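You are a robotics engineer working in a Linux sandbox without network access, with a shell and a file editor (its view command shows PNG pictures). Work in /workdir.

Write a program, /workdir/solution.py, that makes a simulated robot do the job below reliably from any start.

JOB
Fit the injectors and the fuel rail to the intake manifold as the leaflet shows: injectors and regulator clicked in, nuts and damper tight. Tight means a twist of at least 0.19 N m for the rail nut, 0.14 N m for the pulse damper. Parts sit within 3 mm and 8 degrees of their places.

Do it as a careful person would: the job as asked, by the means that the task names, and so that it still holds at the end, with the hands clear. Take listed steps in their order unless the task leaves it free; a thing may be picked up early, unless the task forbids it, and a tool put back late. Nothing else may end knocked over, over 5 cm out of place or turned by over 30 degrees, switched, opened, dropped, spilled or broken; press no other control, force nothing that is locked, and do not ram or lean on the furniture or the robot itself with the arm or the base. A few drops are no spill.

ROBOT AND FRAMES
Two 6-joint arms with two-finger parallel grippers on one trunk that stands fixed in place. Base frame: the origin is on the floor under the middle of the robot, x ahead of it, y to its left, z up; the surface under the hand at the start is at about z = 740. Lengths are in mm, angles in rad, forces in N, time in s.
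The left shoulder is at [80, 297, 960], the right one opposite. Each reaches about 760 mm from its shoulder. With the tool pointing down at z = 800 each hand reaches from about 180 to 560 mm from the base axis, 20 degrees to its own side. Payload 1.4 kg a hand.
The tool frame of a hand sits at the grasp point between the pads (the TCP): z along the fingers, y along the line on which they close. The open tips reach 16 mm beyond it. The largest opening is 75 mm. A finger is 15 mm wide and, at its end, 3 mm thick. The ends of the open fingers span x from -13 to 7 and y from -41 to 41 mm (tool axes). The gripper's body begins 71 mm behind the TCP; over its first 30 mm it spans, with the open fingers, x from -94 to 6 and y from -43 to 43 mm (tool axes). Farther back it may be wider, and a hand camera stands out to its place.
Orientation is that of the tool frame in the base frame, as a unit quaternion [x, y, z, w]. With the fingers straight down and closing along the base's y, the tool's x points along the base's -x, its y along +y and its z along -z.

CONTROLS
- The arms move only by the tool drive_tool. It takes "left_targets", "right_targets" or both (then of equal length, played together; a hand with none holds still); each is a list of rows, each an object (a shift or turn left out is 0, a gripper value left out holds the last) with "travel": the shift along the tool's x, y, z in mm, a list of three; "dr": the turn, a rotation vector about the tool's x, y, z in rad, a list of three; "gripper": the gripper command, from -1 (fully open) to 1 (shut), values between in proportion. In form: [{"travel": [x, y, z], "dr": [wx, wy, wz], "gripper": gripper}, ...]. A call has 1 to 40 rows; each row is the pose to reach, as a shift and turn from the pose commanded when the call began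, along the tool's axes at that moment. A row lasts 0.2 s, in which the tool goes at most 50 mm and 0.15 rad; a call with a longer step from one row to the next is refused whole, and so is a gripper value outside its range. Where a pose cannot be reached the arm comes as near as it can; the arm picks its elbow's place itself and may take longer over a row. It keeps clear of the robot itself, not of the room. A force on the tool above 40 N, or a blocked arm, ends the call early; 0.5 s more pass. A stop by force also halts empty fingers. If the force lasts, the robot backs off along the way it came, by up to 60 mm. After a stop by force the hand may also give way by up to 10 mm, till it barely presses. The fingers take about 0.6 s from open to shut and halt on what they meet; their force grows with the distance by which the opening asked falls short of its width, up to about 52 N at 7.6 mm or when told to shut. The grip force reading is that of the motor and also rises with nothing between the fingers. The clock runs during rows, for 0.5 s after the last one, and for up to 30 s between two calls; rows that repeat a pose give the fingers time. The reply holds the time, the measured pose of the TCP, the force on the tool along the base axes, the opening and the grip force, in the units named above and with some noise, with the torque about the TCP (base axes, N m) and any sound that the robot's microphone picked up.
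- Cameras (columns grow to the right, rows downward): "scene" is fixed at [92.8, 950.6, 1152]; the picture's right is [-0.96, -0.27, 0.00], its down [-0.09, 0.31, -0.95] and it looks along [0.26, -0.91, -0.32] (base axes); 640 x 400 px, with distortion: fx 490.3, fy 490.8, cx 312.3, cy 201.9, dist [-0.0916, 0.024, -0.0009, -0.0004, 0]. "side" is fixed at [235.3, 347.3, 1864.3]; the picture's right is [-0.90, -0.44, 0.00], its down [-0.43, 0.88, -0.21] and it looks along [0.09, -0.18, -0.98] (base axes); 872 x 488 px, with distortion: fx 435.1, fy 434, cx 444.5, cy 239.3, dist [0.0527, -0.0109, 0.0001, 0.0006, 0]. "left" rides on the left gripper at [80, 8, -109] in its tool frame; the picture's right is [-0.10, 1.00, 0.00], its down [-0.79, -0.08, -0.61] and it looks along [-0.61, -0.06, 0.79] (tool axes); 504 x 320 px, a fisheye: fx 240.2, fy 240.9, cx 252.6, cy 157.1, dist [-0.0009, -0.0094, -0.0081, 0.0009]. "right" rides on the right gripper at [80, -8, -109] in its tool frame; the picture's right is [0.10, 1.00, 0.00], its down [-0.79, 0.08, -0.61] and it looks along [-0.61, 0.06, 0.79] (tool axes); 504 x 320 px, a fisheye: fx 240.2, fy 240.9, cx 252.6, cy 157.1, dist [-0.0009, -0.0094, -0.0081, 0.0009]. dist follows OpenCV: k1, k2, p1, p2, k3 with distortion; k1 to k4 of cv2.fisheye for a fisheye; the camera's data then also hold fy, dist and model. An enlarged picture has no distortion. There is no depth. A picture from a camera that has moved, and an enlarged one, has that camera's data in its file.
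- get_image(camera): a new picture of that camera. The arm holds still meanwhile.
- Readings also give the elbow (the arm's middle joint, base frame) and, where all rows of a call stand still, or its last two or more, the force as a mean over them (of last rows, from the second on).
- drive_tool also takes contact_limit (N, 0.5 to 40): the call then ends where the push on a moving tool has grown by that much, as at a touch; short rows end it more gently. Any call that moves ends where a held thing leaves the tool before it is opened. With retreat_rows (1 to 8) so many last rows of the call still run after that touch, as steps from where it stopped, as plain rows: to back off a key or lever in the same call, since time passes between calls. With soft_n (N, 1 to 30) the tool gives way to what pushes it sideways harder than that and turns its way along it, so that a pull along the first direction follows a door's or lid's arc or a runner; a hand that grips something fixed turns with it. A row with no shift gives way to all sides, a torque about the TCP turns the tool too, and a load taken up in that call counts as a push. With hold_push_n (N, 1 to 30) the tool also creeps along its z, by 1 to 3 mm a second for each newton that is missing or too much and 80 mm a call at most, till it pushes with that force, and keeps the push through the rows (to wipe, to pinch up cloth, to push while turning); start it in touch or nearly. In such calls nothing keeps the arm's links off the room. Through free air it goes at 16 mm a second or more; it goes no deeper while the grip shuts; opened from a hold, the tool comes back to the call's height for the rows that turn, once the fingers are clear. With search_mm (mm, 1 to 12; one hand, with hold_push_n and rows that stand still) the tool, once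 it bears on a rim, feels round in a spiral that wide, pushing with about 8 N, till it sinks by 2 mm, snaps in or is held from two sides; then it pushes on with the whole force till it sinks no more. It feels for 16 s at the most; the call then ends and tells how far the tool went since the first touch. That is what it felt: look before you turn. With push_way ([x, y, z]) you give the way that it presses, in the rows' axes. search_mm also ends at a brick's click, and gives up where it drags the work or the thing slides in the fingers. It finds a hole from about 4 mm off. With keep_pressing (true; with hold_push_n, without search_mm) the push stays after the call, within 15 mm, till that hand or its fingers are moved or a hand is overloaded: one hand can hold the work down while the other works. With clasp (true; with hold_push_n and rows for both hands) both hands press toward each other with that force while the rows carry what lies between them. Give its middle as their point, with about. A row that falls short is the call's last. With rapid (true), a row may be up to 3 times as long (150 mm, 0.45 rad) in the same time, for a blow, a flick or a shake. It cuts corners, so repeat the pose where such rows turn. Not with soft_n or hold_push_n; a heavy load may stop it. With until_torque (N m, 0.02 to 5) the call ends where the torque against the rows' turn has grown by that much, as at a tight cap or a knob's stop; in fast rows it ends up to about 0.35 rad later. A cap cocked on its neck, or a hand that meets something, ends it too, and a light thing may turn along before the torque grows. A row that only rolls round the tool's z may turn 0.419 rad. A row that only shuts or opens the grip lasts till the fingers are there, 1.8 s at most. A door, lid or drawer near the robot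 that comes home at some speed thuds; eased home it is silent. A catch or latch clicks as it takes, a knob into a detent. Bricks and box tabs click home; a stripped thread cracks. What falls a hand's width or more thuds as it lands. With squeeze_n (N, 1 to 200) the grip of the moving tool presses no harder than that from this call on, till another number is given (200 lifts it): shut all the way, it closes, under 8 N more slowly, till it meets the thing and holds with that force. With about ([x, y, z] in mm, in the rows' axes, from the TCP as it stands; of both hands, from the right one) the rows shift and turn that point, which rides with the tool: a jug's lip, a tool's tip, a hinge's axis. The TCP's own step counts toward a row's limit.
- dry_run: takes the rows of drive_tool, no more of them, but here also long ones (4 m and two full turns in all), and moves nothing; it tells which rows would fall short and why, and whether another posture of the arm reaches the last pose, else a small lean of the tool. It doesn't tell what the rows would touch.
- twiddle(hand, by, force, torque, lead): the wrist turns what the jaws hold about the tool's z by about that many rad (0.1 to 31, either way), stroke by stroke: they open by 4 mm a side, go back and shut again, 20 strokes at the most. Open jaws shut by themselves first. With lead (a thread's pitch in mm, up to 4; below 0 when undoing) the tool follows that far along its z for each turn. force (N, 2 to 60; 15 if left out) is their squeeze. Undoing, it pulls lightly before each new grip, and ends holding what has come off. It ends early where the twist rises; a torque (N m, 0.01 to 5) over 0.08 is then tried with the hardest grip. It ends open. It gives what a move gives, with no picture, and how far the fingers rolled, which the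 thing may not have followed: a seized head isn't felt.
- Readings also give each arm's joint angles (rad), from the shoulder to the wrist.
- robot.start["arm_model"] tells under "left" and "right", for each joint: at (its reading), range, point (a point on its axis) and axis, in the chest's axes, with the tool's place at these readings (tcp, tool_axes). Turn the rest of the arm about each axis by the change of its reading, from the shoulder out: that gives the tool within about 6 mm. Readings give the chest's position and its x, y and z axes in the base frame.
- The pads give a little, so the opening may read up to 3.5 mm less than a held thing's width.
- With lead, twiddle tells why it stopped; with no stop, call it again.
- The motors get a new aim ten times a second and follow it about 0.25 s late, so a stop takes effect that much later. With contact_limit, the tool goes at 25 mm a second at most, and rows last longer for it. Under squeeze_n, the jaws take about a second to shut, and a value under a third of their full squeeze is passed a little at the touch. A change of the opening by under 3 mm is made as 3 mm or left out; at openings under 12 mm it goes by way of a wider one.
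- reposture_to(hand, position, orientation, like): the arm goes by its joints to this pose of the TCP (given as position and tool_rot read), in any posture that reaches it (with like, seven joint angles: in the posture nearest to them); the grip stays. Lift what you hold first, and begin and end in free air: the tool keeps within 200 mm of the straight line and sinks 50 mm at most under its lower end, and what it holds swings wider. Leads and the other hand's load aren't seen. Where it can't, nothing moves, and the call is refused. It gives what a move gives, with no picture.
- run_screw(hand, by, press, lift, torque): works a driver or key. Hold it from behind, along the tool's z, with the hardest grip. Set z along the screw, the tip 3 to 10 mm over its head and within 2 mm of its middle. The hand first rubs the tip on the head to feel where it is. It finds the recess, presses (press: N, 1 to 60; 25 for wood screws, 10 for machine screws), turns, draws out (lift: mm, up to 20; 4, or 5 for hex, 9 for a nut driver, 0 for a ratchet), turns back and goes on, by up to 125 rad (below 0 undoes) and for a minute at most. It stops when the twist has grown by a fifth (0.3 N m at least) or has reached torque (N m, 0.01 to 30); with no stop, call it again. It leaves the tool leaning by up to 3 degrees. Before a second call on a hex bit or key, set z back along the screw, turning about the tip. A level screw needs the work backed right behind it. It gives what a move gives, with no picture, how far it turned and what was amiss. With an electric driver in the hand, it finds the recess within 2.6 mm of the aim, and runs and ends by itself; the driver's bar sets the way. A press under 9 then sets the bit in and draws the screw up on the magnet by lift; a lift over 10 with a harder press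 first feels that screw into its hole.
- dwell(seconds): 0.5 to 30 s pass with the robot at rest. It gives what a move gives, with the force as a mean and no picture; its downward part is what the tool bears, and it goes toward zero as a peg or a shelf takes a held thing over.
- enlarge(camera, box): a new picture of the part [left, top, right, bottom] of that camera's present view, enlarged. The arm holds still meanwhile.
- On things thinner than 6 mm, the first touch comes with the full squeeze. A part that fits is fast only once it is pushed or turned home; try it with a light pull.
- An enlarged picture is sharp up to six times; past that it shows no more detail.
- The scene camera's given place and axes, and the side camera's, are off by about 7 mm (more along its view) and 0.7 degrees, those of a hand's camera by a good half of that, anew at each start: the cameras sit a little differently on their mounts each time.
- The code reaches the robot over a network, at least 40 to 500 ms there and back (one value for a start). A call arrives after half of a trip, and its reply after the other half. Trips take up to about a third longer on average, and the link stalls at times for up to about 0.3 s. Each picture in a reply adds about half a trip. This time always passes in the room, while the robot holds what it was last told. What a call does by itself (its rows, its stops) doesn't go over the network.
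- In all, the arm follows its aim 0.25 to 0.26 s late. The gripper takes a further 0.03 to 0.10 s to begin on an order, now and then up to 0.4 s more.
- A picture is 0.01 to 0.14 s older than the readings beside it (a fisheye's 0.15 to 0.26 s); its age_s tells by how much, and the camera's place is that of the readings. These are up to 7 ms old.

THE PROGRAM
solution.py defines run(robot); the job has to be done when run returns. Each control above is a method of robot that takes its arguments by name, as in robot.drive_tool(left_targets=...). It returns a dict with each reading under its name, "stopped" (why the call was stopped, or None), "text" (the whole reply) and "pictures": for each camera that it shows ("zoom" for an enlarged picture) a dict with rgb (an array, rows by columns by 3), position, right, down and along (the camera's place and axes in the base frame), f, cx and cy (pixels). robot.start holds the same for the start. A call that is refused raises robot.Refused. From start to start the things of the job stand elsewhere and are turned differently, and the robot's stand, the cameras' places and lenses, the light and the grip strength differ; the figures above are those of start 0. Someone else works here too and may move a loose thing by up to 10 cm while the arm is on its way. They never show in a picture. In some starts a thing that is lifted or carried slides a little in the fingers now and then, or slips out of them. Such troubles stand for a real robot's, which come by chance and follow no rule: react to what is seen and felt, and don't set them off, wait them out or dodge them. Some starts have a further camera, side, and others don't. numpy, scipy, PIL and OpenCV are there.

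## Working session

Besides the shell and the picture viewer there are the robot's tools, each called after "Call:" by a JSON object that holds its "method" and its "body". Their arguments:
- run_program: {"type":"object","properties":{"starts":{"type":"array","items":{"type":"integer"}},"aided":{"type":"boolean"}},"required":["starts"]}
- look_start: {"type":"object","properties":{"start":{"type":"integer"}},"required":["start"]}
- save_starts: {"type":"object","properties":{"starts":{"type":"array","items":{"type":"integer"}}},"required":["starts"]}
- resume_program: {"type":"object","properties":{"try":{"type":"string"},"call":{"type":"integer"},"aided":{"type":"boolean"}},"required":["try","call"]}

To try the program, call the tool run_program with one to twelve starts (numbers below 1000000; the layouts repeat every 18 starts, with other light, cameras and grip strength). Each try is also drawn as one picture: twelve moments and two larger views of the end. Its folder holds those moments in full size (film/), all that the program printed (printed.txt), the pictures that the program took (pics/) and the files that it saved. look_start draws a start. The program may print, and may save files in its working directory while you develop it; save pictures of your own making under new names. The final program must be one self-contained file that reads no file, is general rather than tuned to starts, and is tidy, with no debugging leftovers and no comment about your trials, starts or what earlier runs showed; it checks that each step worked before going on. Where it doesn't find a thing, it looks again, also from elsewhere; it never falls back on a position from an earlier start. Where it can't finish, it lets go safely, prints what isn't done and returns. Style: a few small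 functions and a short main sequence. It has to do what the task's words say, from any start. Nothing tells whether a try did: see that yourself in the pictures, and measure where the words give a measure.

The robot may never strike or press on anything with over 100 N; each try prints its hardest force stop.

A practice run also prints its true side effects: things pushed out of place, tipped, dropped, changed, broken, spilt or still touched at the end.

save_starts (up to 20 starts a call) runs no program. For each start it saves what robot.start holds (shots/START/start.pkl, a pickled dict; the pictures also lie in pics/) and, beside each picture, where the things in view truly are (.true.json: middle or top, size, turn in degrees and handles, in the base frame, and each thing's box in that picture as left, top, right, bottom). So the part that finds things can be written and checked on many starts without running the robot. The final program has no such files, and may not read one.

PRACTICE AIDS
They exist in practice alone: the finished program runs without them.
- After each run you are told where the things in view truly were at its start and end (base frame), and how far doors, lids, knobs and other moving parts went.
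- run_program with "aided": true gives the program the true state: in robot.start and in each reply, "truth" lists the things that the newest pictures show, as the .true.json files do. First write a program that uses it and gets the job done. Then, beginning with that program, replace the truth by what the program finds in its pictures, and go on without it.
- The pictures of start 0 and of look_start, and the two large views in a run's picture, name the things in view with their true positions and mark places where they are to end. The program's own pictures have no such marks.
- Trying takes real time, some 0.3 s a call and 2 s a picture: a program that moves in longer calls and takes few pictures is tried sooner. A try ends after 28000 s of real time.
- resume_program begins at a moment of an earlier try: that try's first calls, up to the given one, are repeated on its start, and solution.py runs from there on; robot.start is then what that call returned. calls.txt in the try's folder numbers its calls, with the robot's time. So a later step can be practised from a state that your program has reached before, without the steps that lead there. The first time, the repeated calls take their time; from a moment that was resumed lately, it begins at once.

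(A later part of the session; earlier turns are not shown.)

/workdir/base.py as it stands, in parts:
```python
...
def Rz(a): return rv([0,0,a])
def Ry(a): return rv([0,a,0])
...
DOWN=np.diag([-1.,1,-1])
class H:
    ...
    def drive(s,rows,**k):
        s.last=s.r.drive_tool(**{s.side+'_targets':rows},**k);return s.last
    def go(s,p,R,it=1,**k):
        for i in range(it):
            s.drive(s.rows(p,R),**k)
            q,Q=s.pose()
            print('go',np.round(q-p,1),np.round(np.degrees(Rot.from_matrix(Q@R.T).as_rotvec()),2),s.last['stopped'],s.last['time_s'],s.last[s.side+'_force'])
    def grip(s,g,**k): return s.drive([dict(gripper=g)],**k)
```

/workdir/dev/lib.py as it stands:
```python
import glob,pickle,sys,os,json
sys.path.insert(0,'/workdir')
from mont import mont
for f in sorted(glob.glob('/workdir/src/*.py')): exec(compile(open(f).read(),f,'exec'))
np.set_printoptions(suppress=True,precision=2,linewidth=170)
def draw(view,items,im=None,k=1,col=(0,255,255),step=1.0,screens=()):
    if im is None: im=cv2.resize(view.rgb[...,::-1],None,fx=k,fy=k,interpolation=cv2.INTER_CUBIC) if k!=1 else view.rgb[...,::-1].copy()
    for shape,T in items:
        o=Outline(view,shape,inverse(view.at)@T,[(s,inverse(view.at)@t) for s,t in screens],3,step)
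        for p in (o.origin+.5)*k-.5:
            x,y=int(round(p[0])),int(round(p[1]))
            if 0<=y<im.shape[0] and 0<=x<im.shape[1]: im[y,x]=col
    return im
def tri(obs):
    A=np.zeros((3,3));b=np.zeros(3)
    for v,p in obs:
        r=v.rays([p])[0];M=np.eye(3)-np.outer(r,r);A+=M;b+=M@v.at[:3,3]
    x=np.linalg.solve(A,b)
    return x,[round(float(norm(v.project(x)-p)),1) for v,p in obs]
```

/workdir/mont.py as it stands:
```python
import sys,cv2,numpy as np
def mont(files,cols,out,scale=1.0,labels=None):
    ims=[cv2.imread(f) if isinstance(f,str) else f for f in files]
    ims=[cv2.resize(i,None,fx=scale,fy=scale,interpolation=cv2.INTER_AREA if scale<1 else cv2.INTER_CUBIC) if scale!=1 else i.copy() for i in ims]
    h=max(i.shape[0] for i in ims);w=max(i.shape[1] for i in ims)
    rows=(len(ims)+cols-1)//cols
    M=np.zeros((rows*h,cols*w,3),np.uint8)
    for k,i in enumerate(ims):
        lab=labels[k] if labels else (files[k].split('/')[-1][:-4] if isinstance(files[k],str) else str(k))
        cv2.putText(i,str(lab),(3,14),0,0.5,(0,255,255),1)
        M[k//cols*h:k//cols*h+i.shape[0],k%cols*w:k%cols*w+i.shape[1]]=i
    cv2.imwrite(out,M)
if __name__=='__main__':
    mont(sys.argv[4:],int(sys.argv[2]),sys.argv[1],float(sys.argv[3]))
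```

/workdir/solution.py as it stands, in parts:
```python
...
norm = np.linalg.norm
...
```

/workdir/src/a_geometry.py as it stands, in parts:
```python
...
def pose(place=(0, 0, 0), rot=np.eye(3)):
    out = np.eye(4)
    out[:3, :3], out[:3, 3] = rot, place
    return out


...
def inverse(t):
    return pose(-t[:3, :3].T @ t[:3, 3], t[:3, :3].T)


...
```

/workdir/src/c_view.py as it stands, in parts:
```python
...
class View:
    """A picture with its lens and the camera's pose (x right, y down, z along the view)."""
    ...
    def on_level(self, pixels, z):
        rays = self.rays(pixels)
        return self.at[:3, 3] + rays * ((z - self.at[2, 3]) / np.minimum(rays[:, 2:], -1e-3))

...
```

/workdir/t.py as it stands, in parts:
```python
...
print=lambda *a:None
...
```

View /tmp/a.png

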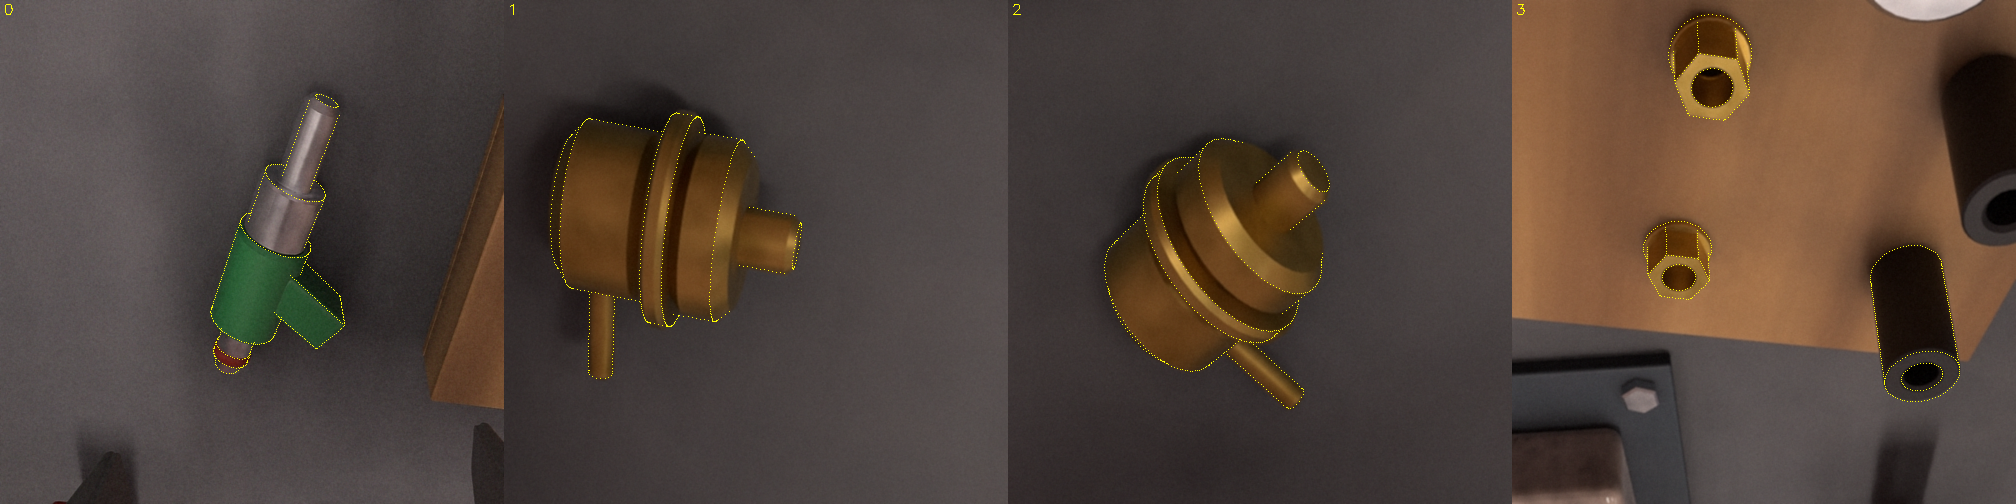

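```bash
cd /workdir/dev; cat > q1.py <<'E'
from lib import *
s,L=pickle.load(open('/workdir/runs/004_start0/log.pkl','rb'))
print([l['read']['right_finger_gap'] for l in L[67::2]])
for i in range(0,18,2):
    s=pickle.load(open(f'/workdir/shots/{i}/start.pkl','rb'));o=[]
    for side in('left','right'):
        p=s['pictures'][side];M=inverse(pose(s[side+'_position'],Rotation.from_quat(s[side+'_tool_rot']).as_matrix()))@View(p).given
        o+=[M[:3,3].round(0),M[:3,2],p['f'],p['rgb'].shape[:2],p['model']]
    m=s['arm_model']['right'];P=np.array(m['point']);print(i,*o,P[0],norm(np.diff(P,axis=0),axis=1).round(1))
s=pickle.load(open(f'/workdir/shots/0/start.pkl','rb'));a=View(s['pictures']['side']);b=View(s['pictures']['scene'])
print('platform',tri([(a,(455,381)),(b,(369,297))]),tri([(a,(557,431)),(b,(578,313))]),tri([(a,(602,62)),(b,(419,143))]),b.on_level([(369,297),(419,143)],875))
print('front edge',a.on_level([(380,480),(545,150)],740))
print('leaflet',tri([(a,(219,122)),(b,(47,111))]),tri([(a,(310,199)),(b,(119,245))]),tri([(a,(403,82)),(b,(238,181))]))
E
python3 q1.py
```

```text
[75.1, 38.1, 18.9, 0.0]
0 [  81.    8. -110.] [-0.61 -0.06  0.79] 240.2 (320, 504) fisheye [  80.   -9. -110.] [-0.61  0.06  0.79] 240.2 (320, 504) fisheye [  60.  -300.   -40.9] [ 45.5   0.  264.  252.2  83.9  53. ]
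2 [  80.    7. -110.] [-0.61 -0.06  0.79] 240.2 (320, 504) fisheye [  80.   -7. -110.] [-0.61  0.06  0.79] 240.2 (320, 504) fisheye [  60.  -300.   -40.9] [ 45.5   0.  264.  252.2  83.9  53. ]
4 [  80.    9. -110.] [-0.61 -0.06  0.79] 240.2 (320, 504) fisheye [  80.   -9. -110.] [-0.61  0.06  0.79] 240.2 (320, 504) fisheye [  60.  -300.   -40.9] [ 45.5   0.  264.  252.2  83.9  53.1]
6 [  81.    8. -109.] [-0.61 -0.06  0.79] 240.2 (320, 504) fisheye [  80.   -7. -110.] [-0.61  0.06  0.79] 240.2 (320, 504) fisheye [  60.  -300.   -40.9] [ 45.5   0.  264.  252.3  83.9  53. ]
8 [  79.    7. -110.] [-0.61 -0.06  0.79] 240.2 (320, 504) fisheye [  81.   -7. -110.] [-0.61  0.06  0.79] 240.2 (320, 504) fisheye [  60.  -300.   -40.9] [ 45.5   0.  264.  252.2  83.9  53. ]
10 [  79.    8. -110.] [-0.61 -0.06  0.79] 240.2 (320, 504) fisheye [  81.   -8. -110.] [-0.61  0.06  0.79] 240.2 (320, 504) fisheye [  60.  -300.   -40.9] [ 45.5   0.  264.  252.3  83.9  53. ]
12 [  81.    8. -110.] [-0.61 -0.06  0.79] 240.2 (320, 504) fisheye [  79.   -8. -110.] [-0.61  0.06  0.79] 240.2 (320, 504) fisheye [  60.  -300.   -40.9] [ 45.5   0.  264.  252.2  83.9  53. ]
14 [  80.    7. -110.] [-0.61 -0.06  0.79] 240.2 (320, 504) fisheye [  81.   -7. -110.] [-0.61  0.06  0.79] 240.2 (320, 504) fisheye [  60.  -300.   -40.9] [ 45.5   0.  264.  252.2  83.9  52.9]
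16 [  81.    8. -110.] [-0.61 -0.06  0.79] 240.2 (320, 504) fisheye [  80.   -8. -110.] [-0.61  0.06  0.79] 240.2 (320, 504) fisheye [  60.  -300.   -40.9] [ 45.5   0.  264.  252.3  83.8  53. ]
platform (array([166.78, 433.99, 853.98]), [0.1, 0.1]) (array([-69.27, 427.29, 863.47]), [0.5, 1.0]) (array([ 170.56, -430.52,  863.67]), [1.1, 1.0]) [[ 161.45  470.39  875.  ]
 [ 165.01 -377.98  875.  ]]
front edge [[ 221.26  717.37  740.  ]
 [ 202.78 -212.22  740.  ]]
leaflet (array([ 851.94,  172.07, 1013.67]), [3.0, 3.1]) (array([706.51, 196.92, 754.76]), [0.3, 0.4]) (array([ 627.36, -204.18,  781.07]), [1.8, 1.8])
```

```bash
cd /workdir; cat > t.py <<'E'
_p=print
F=open('out.txt','w')
def print(*a): _p(*a,file=F,flush=True)
def short(r,side):
    return ' | '.join(l for l in r['text'].split('\n') if not l.startswith(('chest','left_' if side=='right' else 'right_',side+'_elbow',side+'_joint',side+' joints')))
def run(robot):
    L=H(robot,'left');R=H(robot,'right')
    R.go([380,-300,1000],DOWN@Ry(-.2))
    Q=DOWN@Ry(-.6)
    L.go([540,470,800],Q,1)
    for ax in range(3):
        p0=L.pose()[0];out=[];f=[]
        for sg in (1,-1):
            for k in range(10):
                L.drive([dict(travel=list(Q.T@np.eye(3)[ax]*.5*sg))]);out.append(round((L.pose()[0]-p0)[ax],1));f.append(L.last['left_force'][ax])
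        print(ax,np.array(out),np.array(f),L.pose()[0]-p0)
    d=Q.T@[0,0,-1.]
    L.drive([dict(travel=list(d*k*5)) for k in range(1,15)],contact_limit=4);print(short(L.last,'left'))
    L.drive([dict(travel=[0,0,0])]*3);print(short(L.last,'left'))
    for k in range(4):
        L.drive([dict(travel=list(d*1.5))]*3);print(L.pose()[0],L.last['left_force'],L.last['stopped'])
    for k in range(7):
        L.drive([dict(travel=list(-d*1.5))]*3);print(L.pose()[0],L.last['left_force'],L.last['stopped'])
    L.drive([dict(travel=[0,0,0])]*15,hold_push_n=12,push_way=list(d));print(short(L.last,'left'))
    L.drive([dict(travel=[0,0,0])]*3);print(short(L.last,'left'))
    L.drive([dict(travel=[0,0,0])]*3,hold_push_n=12,push_way=list(d),search_mm=3);print(short(L.last,'left'))
    L.drive([dict(travel=[0,0,0])]*3);print(short(L.last,'left'))
    L.go([500,450,980],Q)
    L.grip(.4);R.grip(.4)
    QL=Rz(-1.2)@DOWN@Ry(-1);QR=Rz(1.2)@DOWN@Ry(-1)@Rz(1.3)
    L.go([400,60,1000],QL,2);R.go([400,-60,1000],QR,2)
    for y in (30,20,10,0,-10):
        L.go([400,y,1000],QL,1,contact_limit=6);print(short(L.last,'left'));R.go([400,-y,1000],QR,1,contact_limit=6);print(short(R.last,'right'))
        robot.get_image(camera='left')
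E
cat base.py t.py > solution.py
```

```text
(no output)
```

Call:
{"method": "run_program", "body": {"starts": [0]}}

```text
start 0: the program ran to its end; ended at 135 s after 101 calls; force stops 0; side effects: none; picture: runs/006_start0/film.png
truly, at the start (base frame, mm): injector seal middle [427.0, 391.0, 772.0], turned -90.0 degrees; injector seal middle [452.0, 359.0, 772.0], turned -90.0 degrees; injector seal middle [428.0, 327.0, 772.0], turned -90.0 degrees; injector seal middle [452.0, 295.0, 772.0], turned -90.0 degrees; rail spacer middle [319.0, -248.0, 783.0], turned -103.0 degrees; rail spacer middle [308.0, -297.0, 783.0], turned -103.0 degrees; fuel rail middle [314.0, 38.0, 777.0], turned -90.0 degrees; fuel injector middle [364.0, 306.0, 749.0], turned -13.0 degrees; fuel injector middle [533.0, 253.0, 749.0], turned -42.0 degrees; fuel injector middle [297.0, 401.0, 749.0], turned -86.0 degrees; fuel injector middle [378.0, 73.0, 753.0], turned -173.0 degrees; rail nut middle [377.0, -261.0, 771.0], turned -103.0 degrees; rail nut middle [366.0, -310.0, 771.0], turned -103.0 degrees; pressure regulator middle [573.0, -301.0, 758.0], turned 25.0 degrees; pulse damper middle [328.0, -346.0, 781.0], turned -103.0 degrees; yellow nut driver middle [441.0, -365.0, 808.0], turned -103.0 degrees
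truly, at the end (base frame, mm): injector seal middle [427.0, 391.0, 772.0], turned -90.0 degrees; injector seal middle [452.0, 359.0, 772.0], turned -90.0 degrees; injector seal middle [428.0, 327.0, 772.0], turned -90.0 degrees; injector seal middle [452.0, 295.0, 772.0], turned -90.0 degrees; rail spacer middle [319.0, -248.0, 783.0], turned -103.0 degrees; rail spacer middle [308.0, -297.0, 783.0], turned -103.0 degrees; fuel rail middle [314.0, 38.0, 777.0], turned -90.0 degrees; fuel injector middle [364.0, 306.0, 749.0], turned -13.0 degrees; fuel injector middle [533.0, 253.0, 749.0], turned -42.0 degrees; fuel injector middle [297.0, 401.0, 749.0], turned -86.0 degrees; fuel injector middle [378.0, 73.0, 753.0], turned -173.0 degrees; rail nut middle [377.0, -261.0, 771.0], turned -103.0 degrees; rail nut middle [366.0, -310.0, 771.0], turned -103.0 degrees; pressure regulator middle [573.0, -301.0, 758.0], turned 25.0 degrees; pulse damper middle [328.0, -346.0, 781.0], turned -103.0 degrees; rail rest middle [300.0, 38.0, 754.0], turned -90.0 degrees
```

```bash
cd /workdir; sed 's/left_//g; s/right_//g' runs/006*/out.txt | cut -c1-420
```

```text
go [ 0.5 -2.3  0.8] [ 0.03  0.21 -0.34] None 1.5 [-3.0, 0.7, -2.1]
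go [ 1.  -0.2 -1. ] [-0.11  0.19 -0.03] None 5.1 [-4.6, -2.6, 2.1]
0 [ 1.   0.8  0.8  1.   2.4  2.9  2.2  3.7  3.7  4.9  4.7  4.   3.9  2.8
  1.7  1.2  0.4 -0.4 -0.6 -0.6] [ 3.6  0.7 -2.5 -2.4  0.3  1.4  0.3 -2.1 -2.  -1.3  0.1  3.2  0.8  3.6
  2.   2.   2.1  3.   2.3  1.7] [-0.6 -0.1  0.5]
1 [0.9 0.9 2.1 2.1 3.1 3.1 3.1 4.3 4.7 5.5 5.5 5.5 4.7 4.1 3.3 2.5 2.  1.2
 1.2 0.6] [ 0.5 -0.4 -1.5  0.1 -1.  -0.9  0.2 -0.7 -0.1 -1.6 -1.2 -0.5  0.6  0.4
  1.1  2.7  0.3 -0.2 -0.5  0.7] [-0.9  0.6 -0.3]
2 [-0.1  0.4  1.5  1.9  2.9  2.9  3.7  4.9  5.   5.3  5.3  5.3  5.1  4.7
  4.7  2.8  3.   2.5  2.2  1.7] [-0.6 -2.1 -1.6 -1.3 -0.2 -0.7 -0.4 -0.7 -0.1 -0.5 -0.8 -1.4  0.2  1.2
  0.2  0.   1.1  1.3  0.6  0.6] [ 1.  -0.5  1.7]
time_s: 65.4 | position: [540.8, 470.0, 792.9] | tool_rot: [0.0, 0.955, -0.001, 0.296] | force: [0.1, 0.2, -1.3] | moment: [0.02, 0.02, 0.01] | finger_gap: 75.1 | grip_force: 0.0 | stopped in row 4 (left hand): the force on the tool changed by as much as was asked; the commanded pose now lies on the row's line, as far along as the tool got
time_s: 66.8 | position: [540.9, 470.0, 793.0] | tool_rot: [0.0, 0.955, -0.001, 0.296] | force: [0.1, -0.5, -1.0] | mean force: [-0.12, 0.32, -0.87] | moment: [0.01, -0.02, 0.02] | finger_gap: 75.1 | grip_force: 0.2
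[540.7 470.3 792.7] [1.4, -0.7, 0.1] None
[540.6 470.4 792.3] [0.0, -1.1, 0.9] None
[540.7 470.6 791.3] [0.4, 0.2, 1.5] None
[541.  470.7 789.4] [-0.8, -0.8, 1.2] None
[541.1 470.8 789.7] [-0.2, -0.8, 0.0] None
[540.3 470.8 789.9] [2.1, 1.6, -0.9] None
[540.6 470.  791.3] [0.0, 0.8, -1.7] None
[541.7 470.4 793.3] [-1.3, 0.2, 0.6] None
[541.1 470.6 794. ] [2.4, 0.2, -1.2] None
[540.9 470.6 794.7] [-0.6, 0.0, -0.7] None
[540.7 470.8 796.9] [2.7, 0.7, -0.6] None
time_s: 85.8 | position: [540.8, 469.8, 763.2] | tool_rot: [0.001, 0.955, -0.007, 0.297] | force: [-5.0, 1.6, 13.8] | mean force: [-3.11, 0.31, 8.73] | moment: [-0.43, 0.12, -0.17] | finger_gap: 74.8 | grip_force: 0.0
time_s: 87.1 | position: [540.8, 469.8, 763.2] | tool_rot: [0.001, 0.955, -0.007, 0.297] | force: [-4.4, 1.7, 13.1] | mean force: [-4.87, 1.12, 13.03] | moment: [-0.44, 0.14, -0.2] | finger_gap: 74.8 | grip_force: 0.1
time_s: 104.1 | position: [540.9, 470.3, 763.4] | tool_rot: [0.005, 0.954, -0.022, 0.298] | force: [-7.1, -3.0, 9.6] | mean force: [-3.62, -0.14, 10.62] | moment: [0.32, 0.08, 0.11] | finger_gap: 74.8 | grip_force: 0.1 | the left tool went since the first touch: [0.3, 0.5, -0.4]
time_s: 105.6 | position: [541.1, 470.3, 763.6] | tool_rot: [0.004, 0.954, -0.021, 0.298] | force: [-2.4, -0.8, 9.5] | mean force: [-5.99, -1.98, 9.15] | moment: [0.34, 0.12, 0.09] | finger_gap: 74.8 | grip_force: 0.0
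go [-2.  -1.4 -8.6] [-0.81  0.55 -0.49] None 108.0 [0.3, 1.0, -2.3]
go [2.1 2.4 0.9] [-0.11  0.34  0.49] None 114.3 [-3.4, 0.4, -0.6]
go [ 0.1 -0.1  0.1] [-0.04  0.03 -0.28] None 115.3 [0.4, 0.5, -0.5]
go [-1.1 -0.1  0.4] [-0.21 -0.   -0.19] None 118.1 [2.2, 0.2, 1.3]
go [-0.4 -0.5 -0.8] [-0.2   0.1  -0.14] None 119.0 [-1.9, -0.1, -0.8]
go [-0.7 -1.1  0.8] [ 0.13 -0.28 -0.38] None 121.0 [-1.3, 0.2, -2.8]
time_s: 121.0 | position: [399.3, 28.9, 1000.8] | tool_rot: [0.499, 0.722, -0.27, 0.396] | force: [-1.3, 0.2, -2.8] | moment: [0.01, -0.03, -0.06] | finger_gap: 22.1 | grip_force: 0.0
go [1.1 0.6 0.7] [ 0.6  -0.25  0.22] None 123.0 [-0.3, -0.7, 0.3]
time_s: 123.0 | position: [401.1, -29.4, 1000.7] | tool_rot: [0.042, 0.874, 0.46, 0.152] | force: [-0.3, -0.7, 0.3] | moment: [-0.02, 0.01, 0.02] | finger_gap: 22.1 | grip_force: 0.2
go [-0.1  0.6  0.3] [ 0.14 -0.34 -0.16] None 124.6 [-1.2, 0.8, -0.6]
time_s: 124.6 | position: [399.9, 20.6, 1000.3] | tool_rot: [0.498, 0.723, -0.269, 0.397] | force: [-1.2, 0.8, -0.6] | moment: [0.0, 0.0, -0.03] | finger_gap: 22.1 | grip_force: 0.1
go [-0.5 -0.8 -0.7] [-0.06  0.08  0.4 ] None 125.7 [-2.4, -1.2, -1.0]
time_s: 125.7 | position: [399.5, -20.8, 999.3] | tool_rot: [0.041, 0.877, 0.455, 0.149] | force: [-2.4, -1.2, -1.0] | moment: [-0.01, 0.04, 0.03] | finger_gap: 22.1 | grip_force: 0.0
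go [-0.1  0.1  0.1] [-0.02  0.08 -0.01] None 127.3 [-1.2, 1.4, -1.8]
time_s: 127.3 | position: [399.9, 10.1, 1000.1] | tool_rot: [0.495, 0.724, -0.271, 0.395] | force: [-1.2, 1.4, -1.8] | moment: [0.0, -0.03, -0.06] | finger_gap: 22.1 | grip_force: 0.1
go [0.1 0.  1.3] [-0.02  0.03 -0.  ] None 128.6 [1.7, -0.2, 0.4]
time_s: 128.6 | position: [400.1, -10.0, 1001.3] | tool_rot: [0.044, 0.877, 0.455, 0.151] | force: [1.7, -0.2, 0.4] | moment: [-0.01, 0.04, 0.04] | finger_gap: 22.1 | grip_force: 0.0
go [ 0.   0.4 -0.5] [-0.04  0.04  0.08] None 130.1 [-0.8, 1.7, -0.8]
time_s: 130.1 | position: [400.0, 0.4, 999.5] | tool_rot: [0.495, 0.725, -0.271, 0.396] | force: [-0.8, 1.7, -0.8] | moment: [0.04, 0.02, -0.02] | finger_gap: 22.1 | grip_force: 0.1
go [ 0.9 -4.2 -2. ] [-0.7  0.  -0.4] stopped in row 1 (right hand): the force on the tool changed by as much as was asked (hand on the other arm); the commanded pose now lies on the row's line, as far along as the tool got 131.6 [-0.3, -0.5, -0.9]
time_s: 131.6 | position: [400.9, -4.2, 998.0] | tool_rot: [0.046, 0.879, 0.449, 0.153] | force: [-0.3, -0.5, -0.9] | moment: [0.04, 0.02, 0.01] | finger_gap: 22.1 | grip_force: 0.7 | stopped in row 1 (right hand): the force on the tool changed by as much as was asked (hand on the other arm); the commanded pose now lies on the row's line, as far along as the tool got
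go [ 1.  12.7 -4.5] [1.45 0.28 1.06] stopped in row 1 (left hand): the force on the tool changed by as much as was asked (hand on the other arm); the commanded pose now lies on the row's line, as far along as the tool got 133.3 [1.9, -0.4, 0.7]
time_s: 133.3 | position: [401.0, 2.7, 995.5] | tool_rot: [0.493, 0.733, -0.259, 0.39] | force: [1.9, -0.4, 0.7] | moment: [0.04, 0.06, 0.04] | finger_gap: 22.1 | grip_force: 0.0 | stopped in row 1 (left hand): the force on the tool changed by as much as was asked (hand on the other arm); the commanded pose now lies on the row's line, as far along as the tool got
go [  1.8 -13.4  -3.8] [-1.49  0.15 -1.11] stopped in row 1 (right hand): the force on the tool changed by as much as was asked (hand on the other arm); the commanded pose now lies on the row's line, as far along as the tool got 134.7 [2.4, 0.9, 0.6]
time_s: 134.7 | position: [401.8, -3.4, 996.2] | tool_rot: [0.051, 0.882, 0.442, 0.155] | force: [2.4, 0.9, 0.6] | moment: [-0.04, 0.01, -0.02] | finger_gap: 22.1 | grip_force: 0.0 | stopped in row 1 (right hand): the force on the tool changed by as much as was asked (hand on the other arm); the commanded pose now lies on the row's line, as far along as the tool got
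```

```bash
cd /workdir; ls -la . src dev runs; cat src/a_geometry.py src/b_models.py
```

```text
.:
total 56
drwxr-xr-x  8 agent agent 4096 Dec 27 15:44 .
drwxr-xr-x 22 root  root  4096 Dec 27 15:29 ..
-rw-r--r--  1 agent agent 1215 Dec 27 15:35 base.py
drwxr-xr-x  2 agent agent 4096 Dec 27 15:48 dev
-rw-r--r--  1 agent agent 1286 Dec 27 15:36 kin.py
-rw-r--r--  1 agent agent  821 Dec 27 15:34 mont.py
drwxr-xr-x  2 agent agent 4096 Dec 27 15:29 pics
drwxr-xr-x  7 agent agent 4096 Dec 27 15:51 runs
drwxr-xr-x 20 agent agent 4096 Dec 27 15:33 shots
-rw-r--r--  1 agent agent 3109 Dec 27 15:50 solution.py
drwxr-xr-x  2 agent agent 4096 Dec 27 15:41 src
drwxr-xr-x  3 agent agent 4096 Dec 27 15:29 start0
-rw-r--r--  1 agent agent 1894 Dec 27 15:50 t.py

dev:
total 44
drwxr-xr-x 2 agent agent 4096 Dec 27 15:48 .
drwxr-xr-x 8 agent agent 4096 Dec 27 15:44 ..
-rw-r--r-- 1 agent agent 1480 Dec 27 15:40 dimfit.py
-rw-r--r-- 1 agent agent 2572 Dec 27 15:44 g1.py
-rw-r--r-- 1 agent agent 2113 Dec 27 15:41 k1.py
-rw-r--r-- 1 agent agent 2028 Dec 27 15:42 k2.py
-rw-r--r-- 1 agent agent  968 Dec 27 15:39 lib.py
-rw-r--r-- 1 agent agent 2124 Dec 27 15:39 m1.py
-rw-r--r-- 1 agent agent 3646 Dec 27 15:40 m2.py
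-rw-r--r-- 1 agent agent 3412 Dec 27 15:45 m3.py
-rw-r--r-- 1 agent agent 1035 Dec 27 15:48 q1.py

runs:
total 28
drwxr-xr-x 7 agent agent 4096 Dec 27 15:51 .
drwxr-xr-x 8 agent agent 4096 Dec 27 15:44 ..
drwxr-xr-x 4 agent agent 4096 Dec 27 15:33 002_start0
drwxr-xr-x 4 agent agent 4096 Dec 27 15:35 003_start14
drwxr-xr-x 4 agent agent 4096 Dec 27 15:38 004_start0
drwxr-xr-x 4 agent agent 4096 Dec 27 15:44 005_start0
drwxr-xr-x 4 agent agent 4096 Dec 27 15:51 006_start0

src:
total 28
drwxr-xr-x 2 agent agent 4096 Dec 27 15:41 .
drwxr-xr-x 8 agent agent 4096 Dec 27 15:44 ..
-rw-r--r-- 1 agent agent 7865 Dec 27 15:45 a_geometry.py
-rw-r--r-- 1 agent agent 2012 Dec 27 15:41 b_models.py
-rw-r--r-- 1 agent agent 6490 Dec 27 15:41 c_view.py
"""Fits seals, injectors, spacers, fuel rail, nuts, regulator and damper to the intake manifold.

Lengths are in mm, angles in rad, and poses are 4 x 4 matrices in the base frame.
"""
import itertools

import cv2
import numpy as np
from scipy import ndimage
from scipy.spatial import ConvexHull
from scipy.spatial.transform import Rotation

# ---------------------------------------------------------------- geometry

X, Y, Z = np.eye(3)
norm = np.linalg.norm


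def unit(v):
    v = np.asarray(v, float)
    return v / np.maximum(norm(v, axis=-1, keepdims=True), 1e-9)


def turn(vector):
    return cv2.Rodrigues(np.asarray(vector, float))[0]


def turn_vector(rot):
    return Rotation.from_matrix(rot[:3, :3]).as_rotvec()


def pose(place=(0, 0, 0), rot=np.eye(3)):
    out = np.eye(4)
    out[:3, :3], out[:3, 3] = rot, place
    return out


def upright(place, yaw=0.0):
    return pose(place, turn(Z * yaw))


def inverse(t):
    return pose(-t[:3, :3].T @ t[:3, 3], t[:3, :3].T)


def apply(t, points):
    return np.asarray(points, float) @ t[:3, :3].T + t[:3, 3]


def shifted(t, shift):
    return pose(t[:3, 3] + shift, t[:3, :3])


def turned(t, vector, point):
    """The pose t, turned about a point of the frame that it is given in."""
    rot = turn(vector)
    return pose(point + rot @ (t[:3, 3] - point), rot @ t[:3, :3])


def nudged(t, step):
    """The pose t, shifted and turned along its own axes."""
    return t @ pose(step[:3], turn(step[3:]))


def difference(a, b):
    """The shift and turn along a's axes that lead to b."""
    d = inverse(a) @ b
    return np.r_[d[:3, 3], turn_vector(d)]


def frame(place, z_axis, x_hint):
    z_axis = unit(z_axis)
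    x_axis = unit(x_hint - z_axis * (z_axis @ x_hint))
    return pose(place, np.c_[x_axis, np.cross(z_axis, x_axis), z_axis])


def angle(a, b):
    return float(np.arccos(np.clip(unit(a) @ unit(b), -1, 1)))


def wrap(a, period=2 * np.pi):
    return (a + period / 2) % period - period / 2


def yaw_of(t):
    return float(np.arctan2(t[1, 0], t[0, 0]))


def spaced(length, step):
    count = max(1, int(length / step))
    return (np.arange(count) + 0.5) / count


class Tube:
    """A cylinder or cone along the z of its own frame, with an optional bore."""

    def __init__(self, z0, z1, r0, r1=None, bore=0.0, at=np.eye(4), colour=None, edges="01s"):
        self.z0, self.z1, self.r0, self.r1 = z0, z1, r0, r0 if r1 is None else r1
        self.bore, self.at, self.back, self.colour, self.edges = bore, at, inverse(at), colour, edges
        self.middle = apply(at, Z * (z0 + z1) / 2)
        self.reach = np.hypot((z1 - z0) / 2, max(self.r0, self.r1))

    def distance(self, points):
        p = apply(self.back, points)
        r, z = np.hypot(p[..., 0], p[..., 1]), p[..., 2]
        side = r - self.r0 - (self.r1 - self.r0) * np.clip((z - self.z0) / (self.z1 - self.z0), 0, 1)
        if self.bore:
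            side = np.maximum(side, self.bore - r)
        end = np.maximum(self.z0 - z, z - self.z1)
        return np.minimum(np.maximum(side, end), 0) + np.hypot(np.maximum(side, 0), np.maximum(end, 0))

    def outline(self, eye, step):
        """Points and tangents of the rims (edges 0 and 1) and of the sides as the eye sees them (s)."""
        points, tangents = [np.zeros((0, 3))], [np.zeros((0, 3))]
        for key, z, outer in (("0", self.z0, self.r0), ("1", self.z1, self.r1)):
            for r in (outer, self.bore):
                if r and key in self.edges:
                    a = 2 * np.pi * spaced(max(2 * np.pi * round(r), 12 * step), step)
                    points.append(np.c_[r * np.cos(a), r * np.sin(a), np.full(len(a), z)])
                    tangents.append(np.c_[-np.sin(a), np.cos(a), 0 * a])
        e = apply(self.back, eye)
        level = self.r0 + (self.r1 - self.r0) * (e[2] - self.z0) / (self.z1 - self.z0)
        if "s" in self.edges and abs(level) < np.hypot(e[0], e[1]):
            for sign in (-1, 1):
                a = np.arctan2(e[1], e[0]) + sign * np.arccos(level / np.hypot(e[0], e[1]))
                out = np.array([np.cos(a), np.sin(a), 0])
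                p, q = out * self.r0 + Z * self.z0, out * self.r1 + Z * self.z1
                s = spaced(round(self.z1 - self.z0), step)[:, None]
                points.append(p + s * (q - p))
                tangents.append(unit(q - p) + 0 * s)
        return apply(self.at, np.vstack(points)), np.vstack(tangents) @ self.at[:3, :3].T


class Box:
    """A box between two corners in its own frame."""

    def __init__(self, low, high, at=np.eye(4), colour=None, edges="xyz"):
        self.half = (np.array(high, float) - low) / 2
        self.at = at @ pose(low + self.half)
        self.back, self.colour, self.edges = inverse(self.at), colour, edges
        self.middle, self.reach = self.at[:3, 3], norm(self.half)

    def distance(self, points):
        d = np.abs(apply(self.back, points)) - self.half
        return np.minimum(d.max(-1), 0) + norm(np.maximum(d, 0), axis=-1)

    def outline(self, eye, step):
        """Points and tangents of the edges along the named axes."""
        points, tangents = [np.zeros((0, 3))], [np.zeros((0, 3))]
        for k in ["xyz".index(key) for key in self.edges]:
            s = 2 * spaced(round(2 * self.half[k]), step) - 1
            for a, b in itertools.product((-1, 1), repeat=2):
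                points.append(np.roll(np.c_[s, a + 0 * s, b + 0 * s], k, axis=1) * self.half)
                tangents.append(np.tile(np.eye(3)[k], (len(s), 1)))
        return apply(self.at, np.vstack(points)), np.vstack(tangents) @ self.at[:3, :3].T


class Hull:
    """The convex solid round some corners; its edges are the given pairs of them."""

    def __init__(self, corners, edges=(), colour=None):
        self.corners, self.edges, self.colour = np.array(corners, float), list(edges), colour
        self.planes = np.unique(ConvexHull(self.corners).equations.round(6), axis=0)
        self.middle = (self.corners.min(0) + self.corners.max(0)) / 2
        self.reach = norm(self.corners - self.middle, axis=1).max()

    def distance(self, points):
        return (points @ self.planes[:, :3].T + self.planes[:, 3]).max(-1)

    def outline(self, eye, step):
        points, tangents = [np.zeros((0, 3))], [np.zeros((0, 3))]
        for p, q in (self.corners[list(pair)] for pair in self.edges):
            s = spaced(round(norm(q - p)), step)[:, None]
            points.append(p + s * (q - p))
            tangents.append(unit(q - p) + 0 * s)
        return np.vstack(points), np.vstack(tangents)


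def hexagon(z0, z1, flats, colour=None):
    """A hexagonal prism with two of its corners on the x axis."""
    corners = [turn(Z * k * np.pi / 3) @ [flats / 3 ** 0.5, 0, z] for z in (z0, z1) for k in range(6)]
    return Hull(corners, [e for k in range(6) for e in ((k, k + 6), (k + 6, (k + 1) % 6 + 6))], colour)


def distance_to(shape, points):
    return np.min([solid.distance(points) for solid in shape], axis=0)


def hidden(shape, points, eye):
    """Which of the points (given like the eye in the shape's frame) the shape hides."""
    out = np.zeros(len(points), bool)
    rays, length = unit(eye - points), norm(eye - points, axis=1)
    for solid in shape:
        along = ((solid.middle - points) * rays).sum(1)
        miss = norm(points + along[:, None] * rays - solid.middle, axis=1)
        live = np.flatnonzero(~out & (miss < solid.reach) & (along > -solid.reach))
        gone = np.maximum(along[live] - solid.reach, 0.8)
        while len(live):
            d = solid.distance(points[live] + gone[:, None] * rays[live])
            out[live[d < -0.15]] = True
            gone = gone + np.maximum(d, 0.7 + 0.03 * np.minimum(gone, 50))
            keep = (d >= -0.15) & (gone < np.minimum(along[live] + solid.reach, length[live]))
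            live, gone = live[keep], gone[keep]
    return out


# ---------------------------------------------------------------- the things, as solids

TABLE = 740.0
PORTS = np.array([[0, y, 0] for y in (132.0, 44.0, -44.0, -132.0)])
STUDS = np.array([[26, y, 0] for y in (88.0, -88.0)])
PORT_FLOOR, PORT_TOP, BOSS_TOP, STUD_TOP, BOARD_TOP = 37.5, 47.0, 97.0, 148.0, 26.0
TO_Y, TO_X = pose(rot=turn(-X * np.pi / 2)), pose(rot=turn(Y * np.pi / 2))
MANIFOLD = [
    Box([-40, -196, 0], [148, 196, 5], edges="xy"), Box([-39.5, -60.4, 5], [-23.7, 60.4, 5.3], edges="xy"),
    Box([-21, -169, 5], [21, 169, 37], edges=""), Tube(-182, 150, 30, at=pose([112, 0, 37.6]) @ TO_Y, edges=""),
    *[Tube(PORT_FLOOR, PORT_TOP, 16.5, bore=11.5, at=pose(p), edges="1") for p in PORTS],
    *[Tube(0, 95, 15, at=frame(p + Z * 21, [100, -0.12 * p[1], 15], Z), edges="") for p in PORTS],
    *[Tube(45, BOSS_TOP, 12.5, 10.5, at=pose(p), edges="1s") for p in STUDS],
    *[Tube(BOSS_TOP, STUD_TOP, 3.8, at=pose(p), edges="1s") for p in STUDS],
    *[Tube(5, 9.5, 5.5, at=pose([x, y, 0]), edges="1") for x in (-29, 137) for y in (-185, 185)]]
SOCKET, NIPPLE = np.array([0, -161.0, 0]), np.array([0, 161.0, 0])
RAIL = [
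    Box([-10, -180, 14], [10, 180, 33], colour="red"),
    *[Box(p + [-16, -13, 28], p + [13, 13, 33], colour="red") for p in STUDS],
    *[Tube(28, 33, 4.7, at=pose(p), edges="1") for p in STUDS],
    *[Tube(0, 14, 9.5, at=pose(p), colour="red", edges="0s") for p in PORTS],
    Tube(33, 45, 9.8, bore=5.5, at=pose(SOCKET), edges="1s"),
    Tube(33, 37.5, 9, at=pose(NIPPLE), edges="1s"), Tube(37.5, 47, 4.7, at=pose(NIPPLE), edges="")]
PARKING = np.array([[x, y, 0] for x in (-10.0, 62.0) for y in (-32.0, 32.0)])
SEAL_BOARD = [Box([-105, -65, 0], [105, 65, BOARD_TOP], colour="wood"),
              *[Tube(20, BOARD_TOP, 5.5, at=pose(p), edges="1") for p in PARKING]]
FITTINGS_BOARD = [Box([-105, -75, 0], [105, 75, BOARD_TOP], colour="wood"),
                  Tube(20, BOARD_TOP, 5.5, at=pose([70, 43, 0]), edges="1")]
SEAL = [Tube(0, 13, 11, bore=5.2, colour="red")]
```

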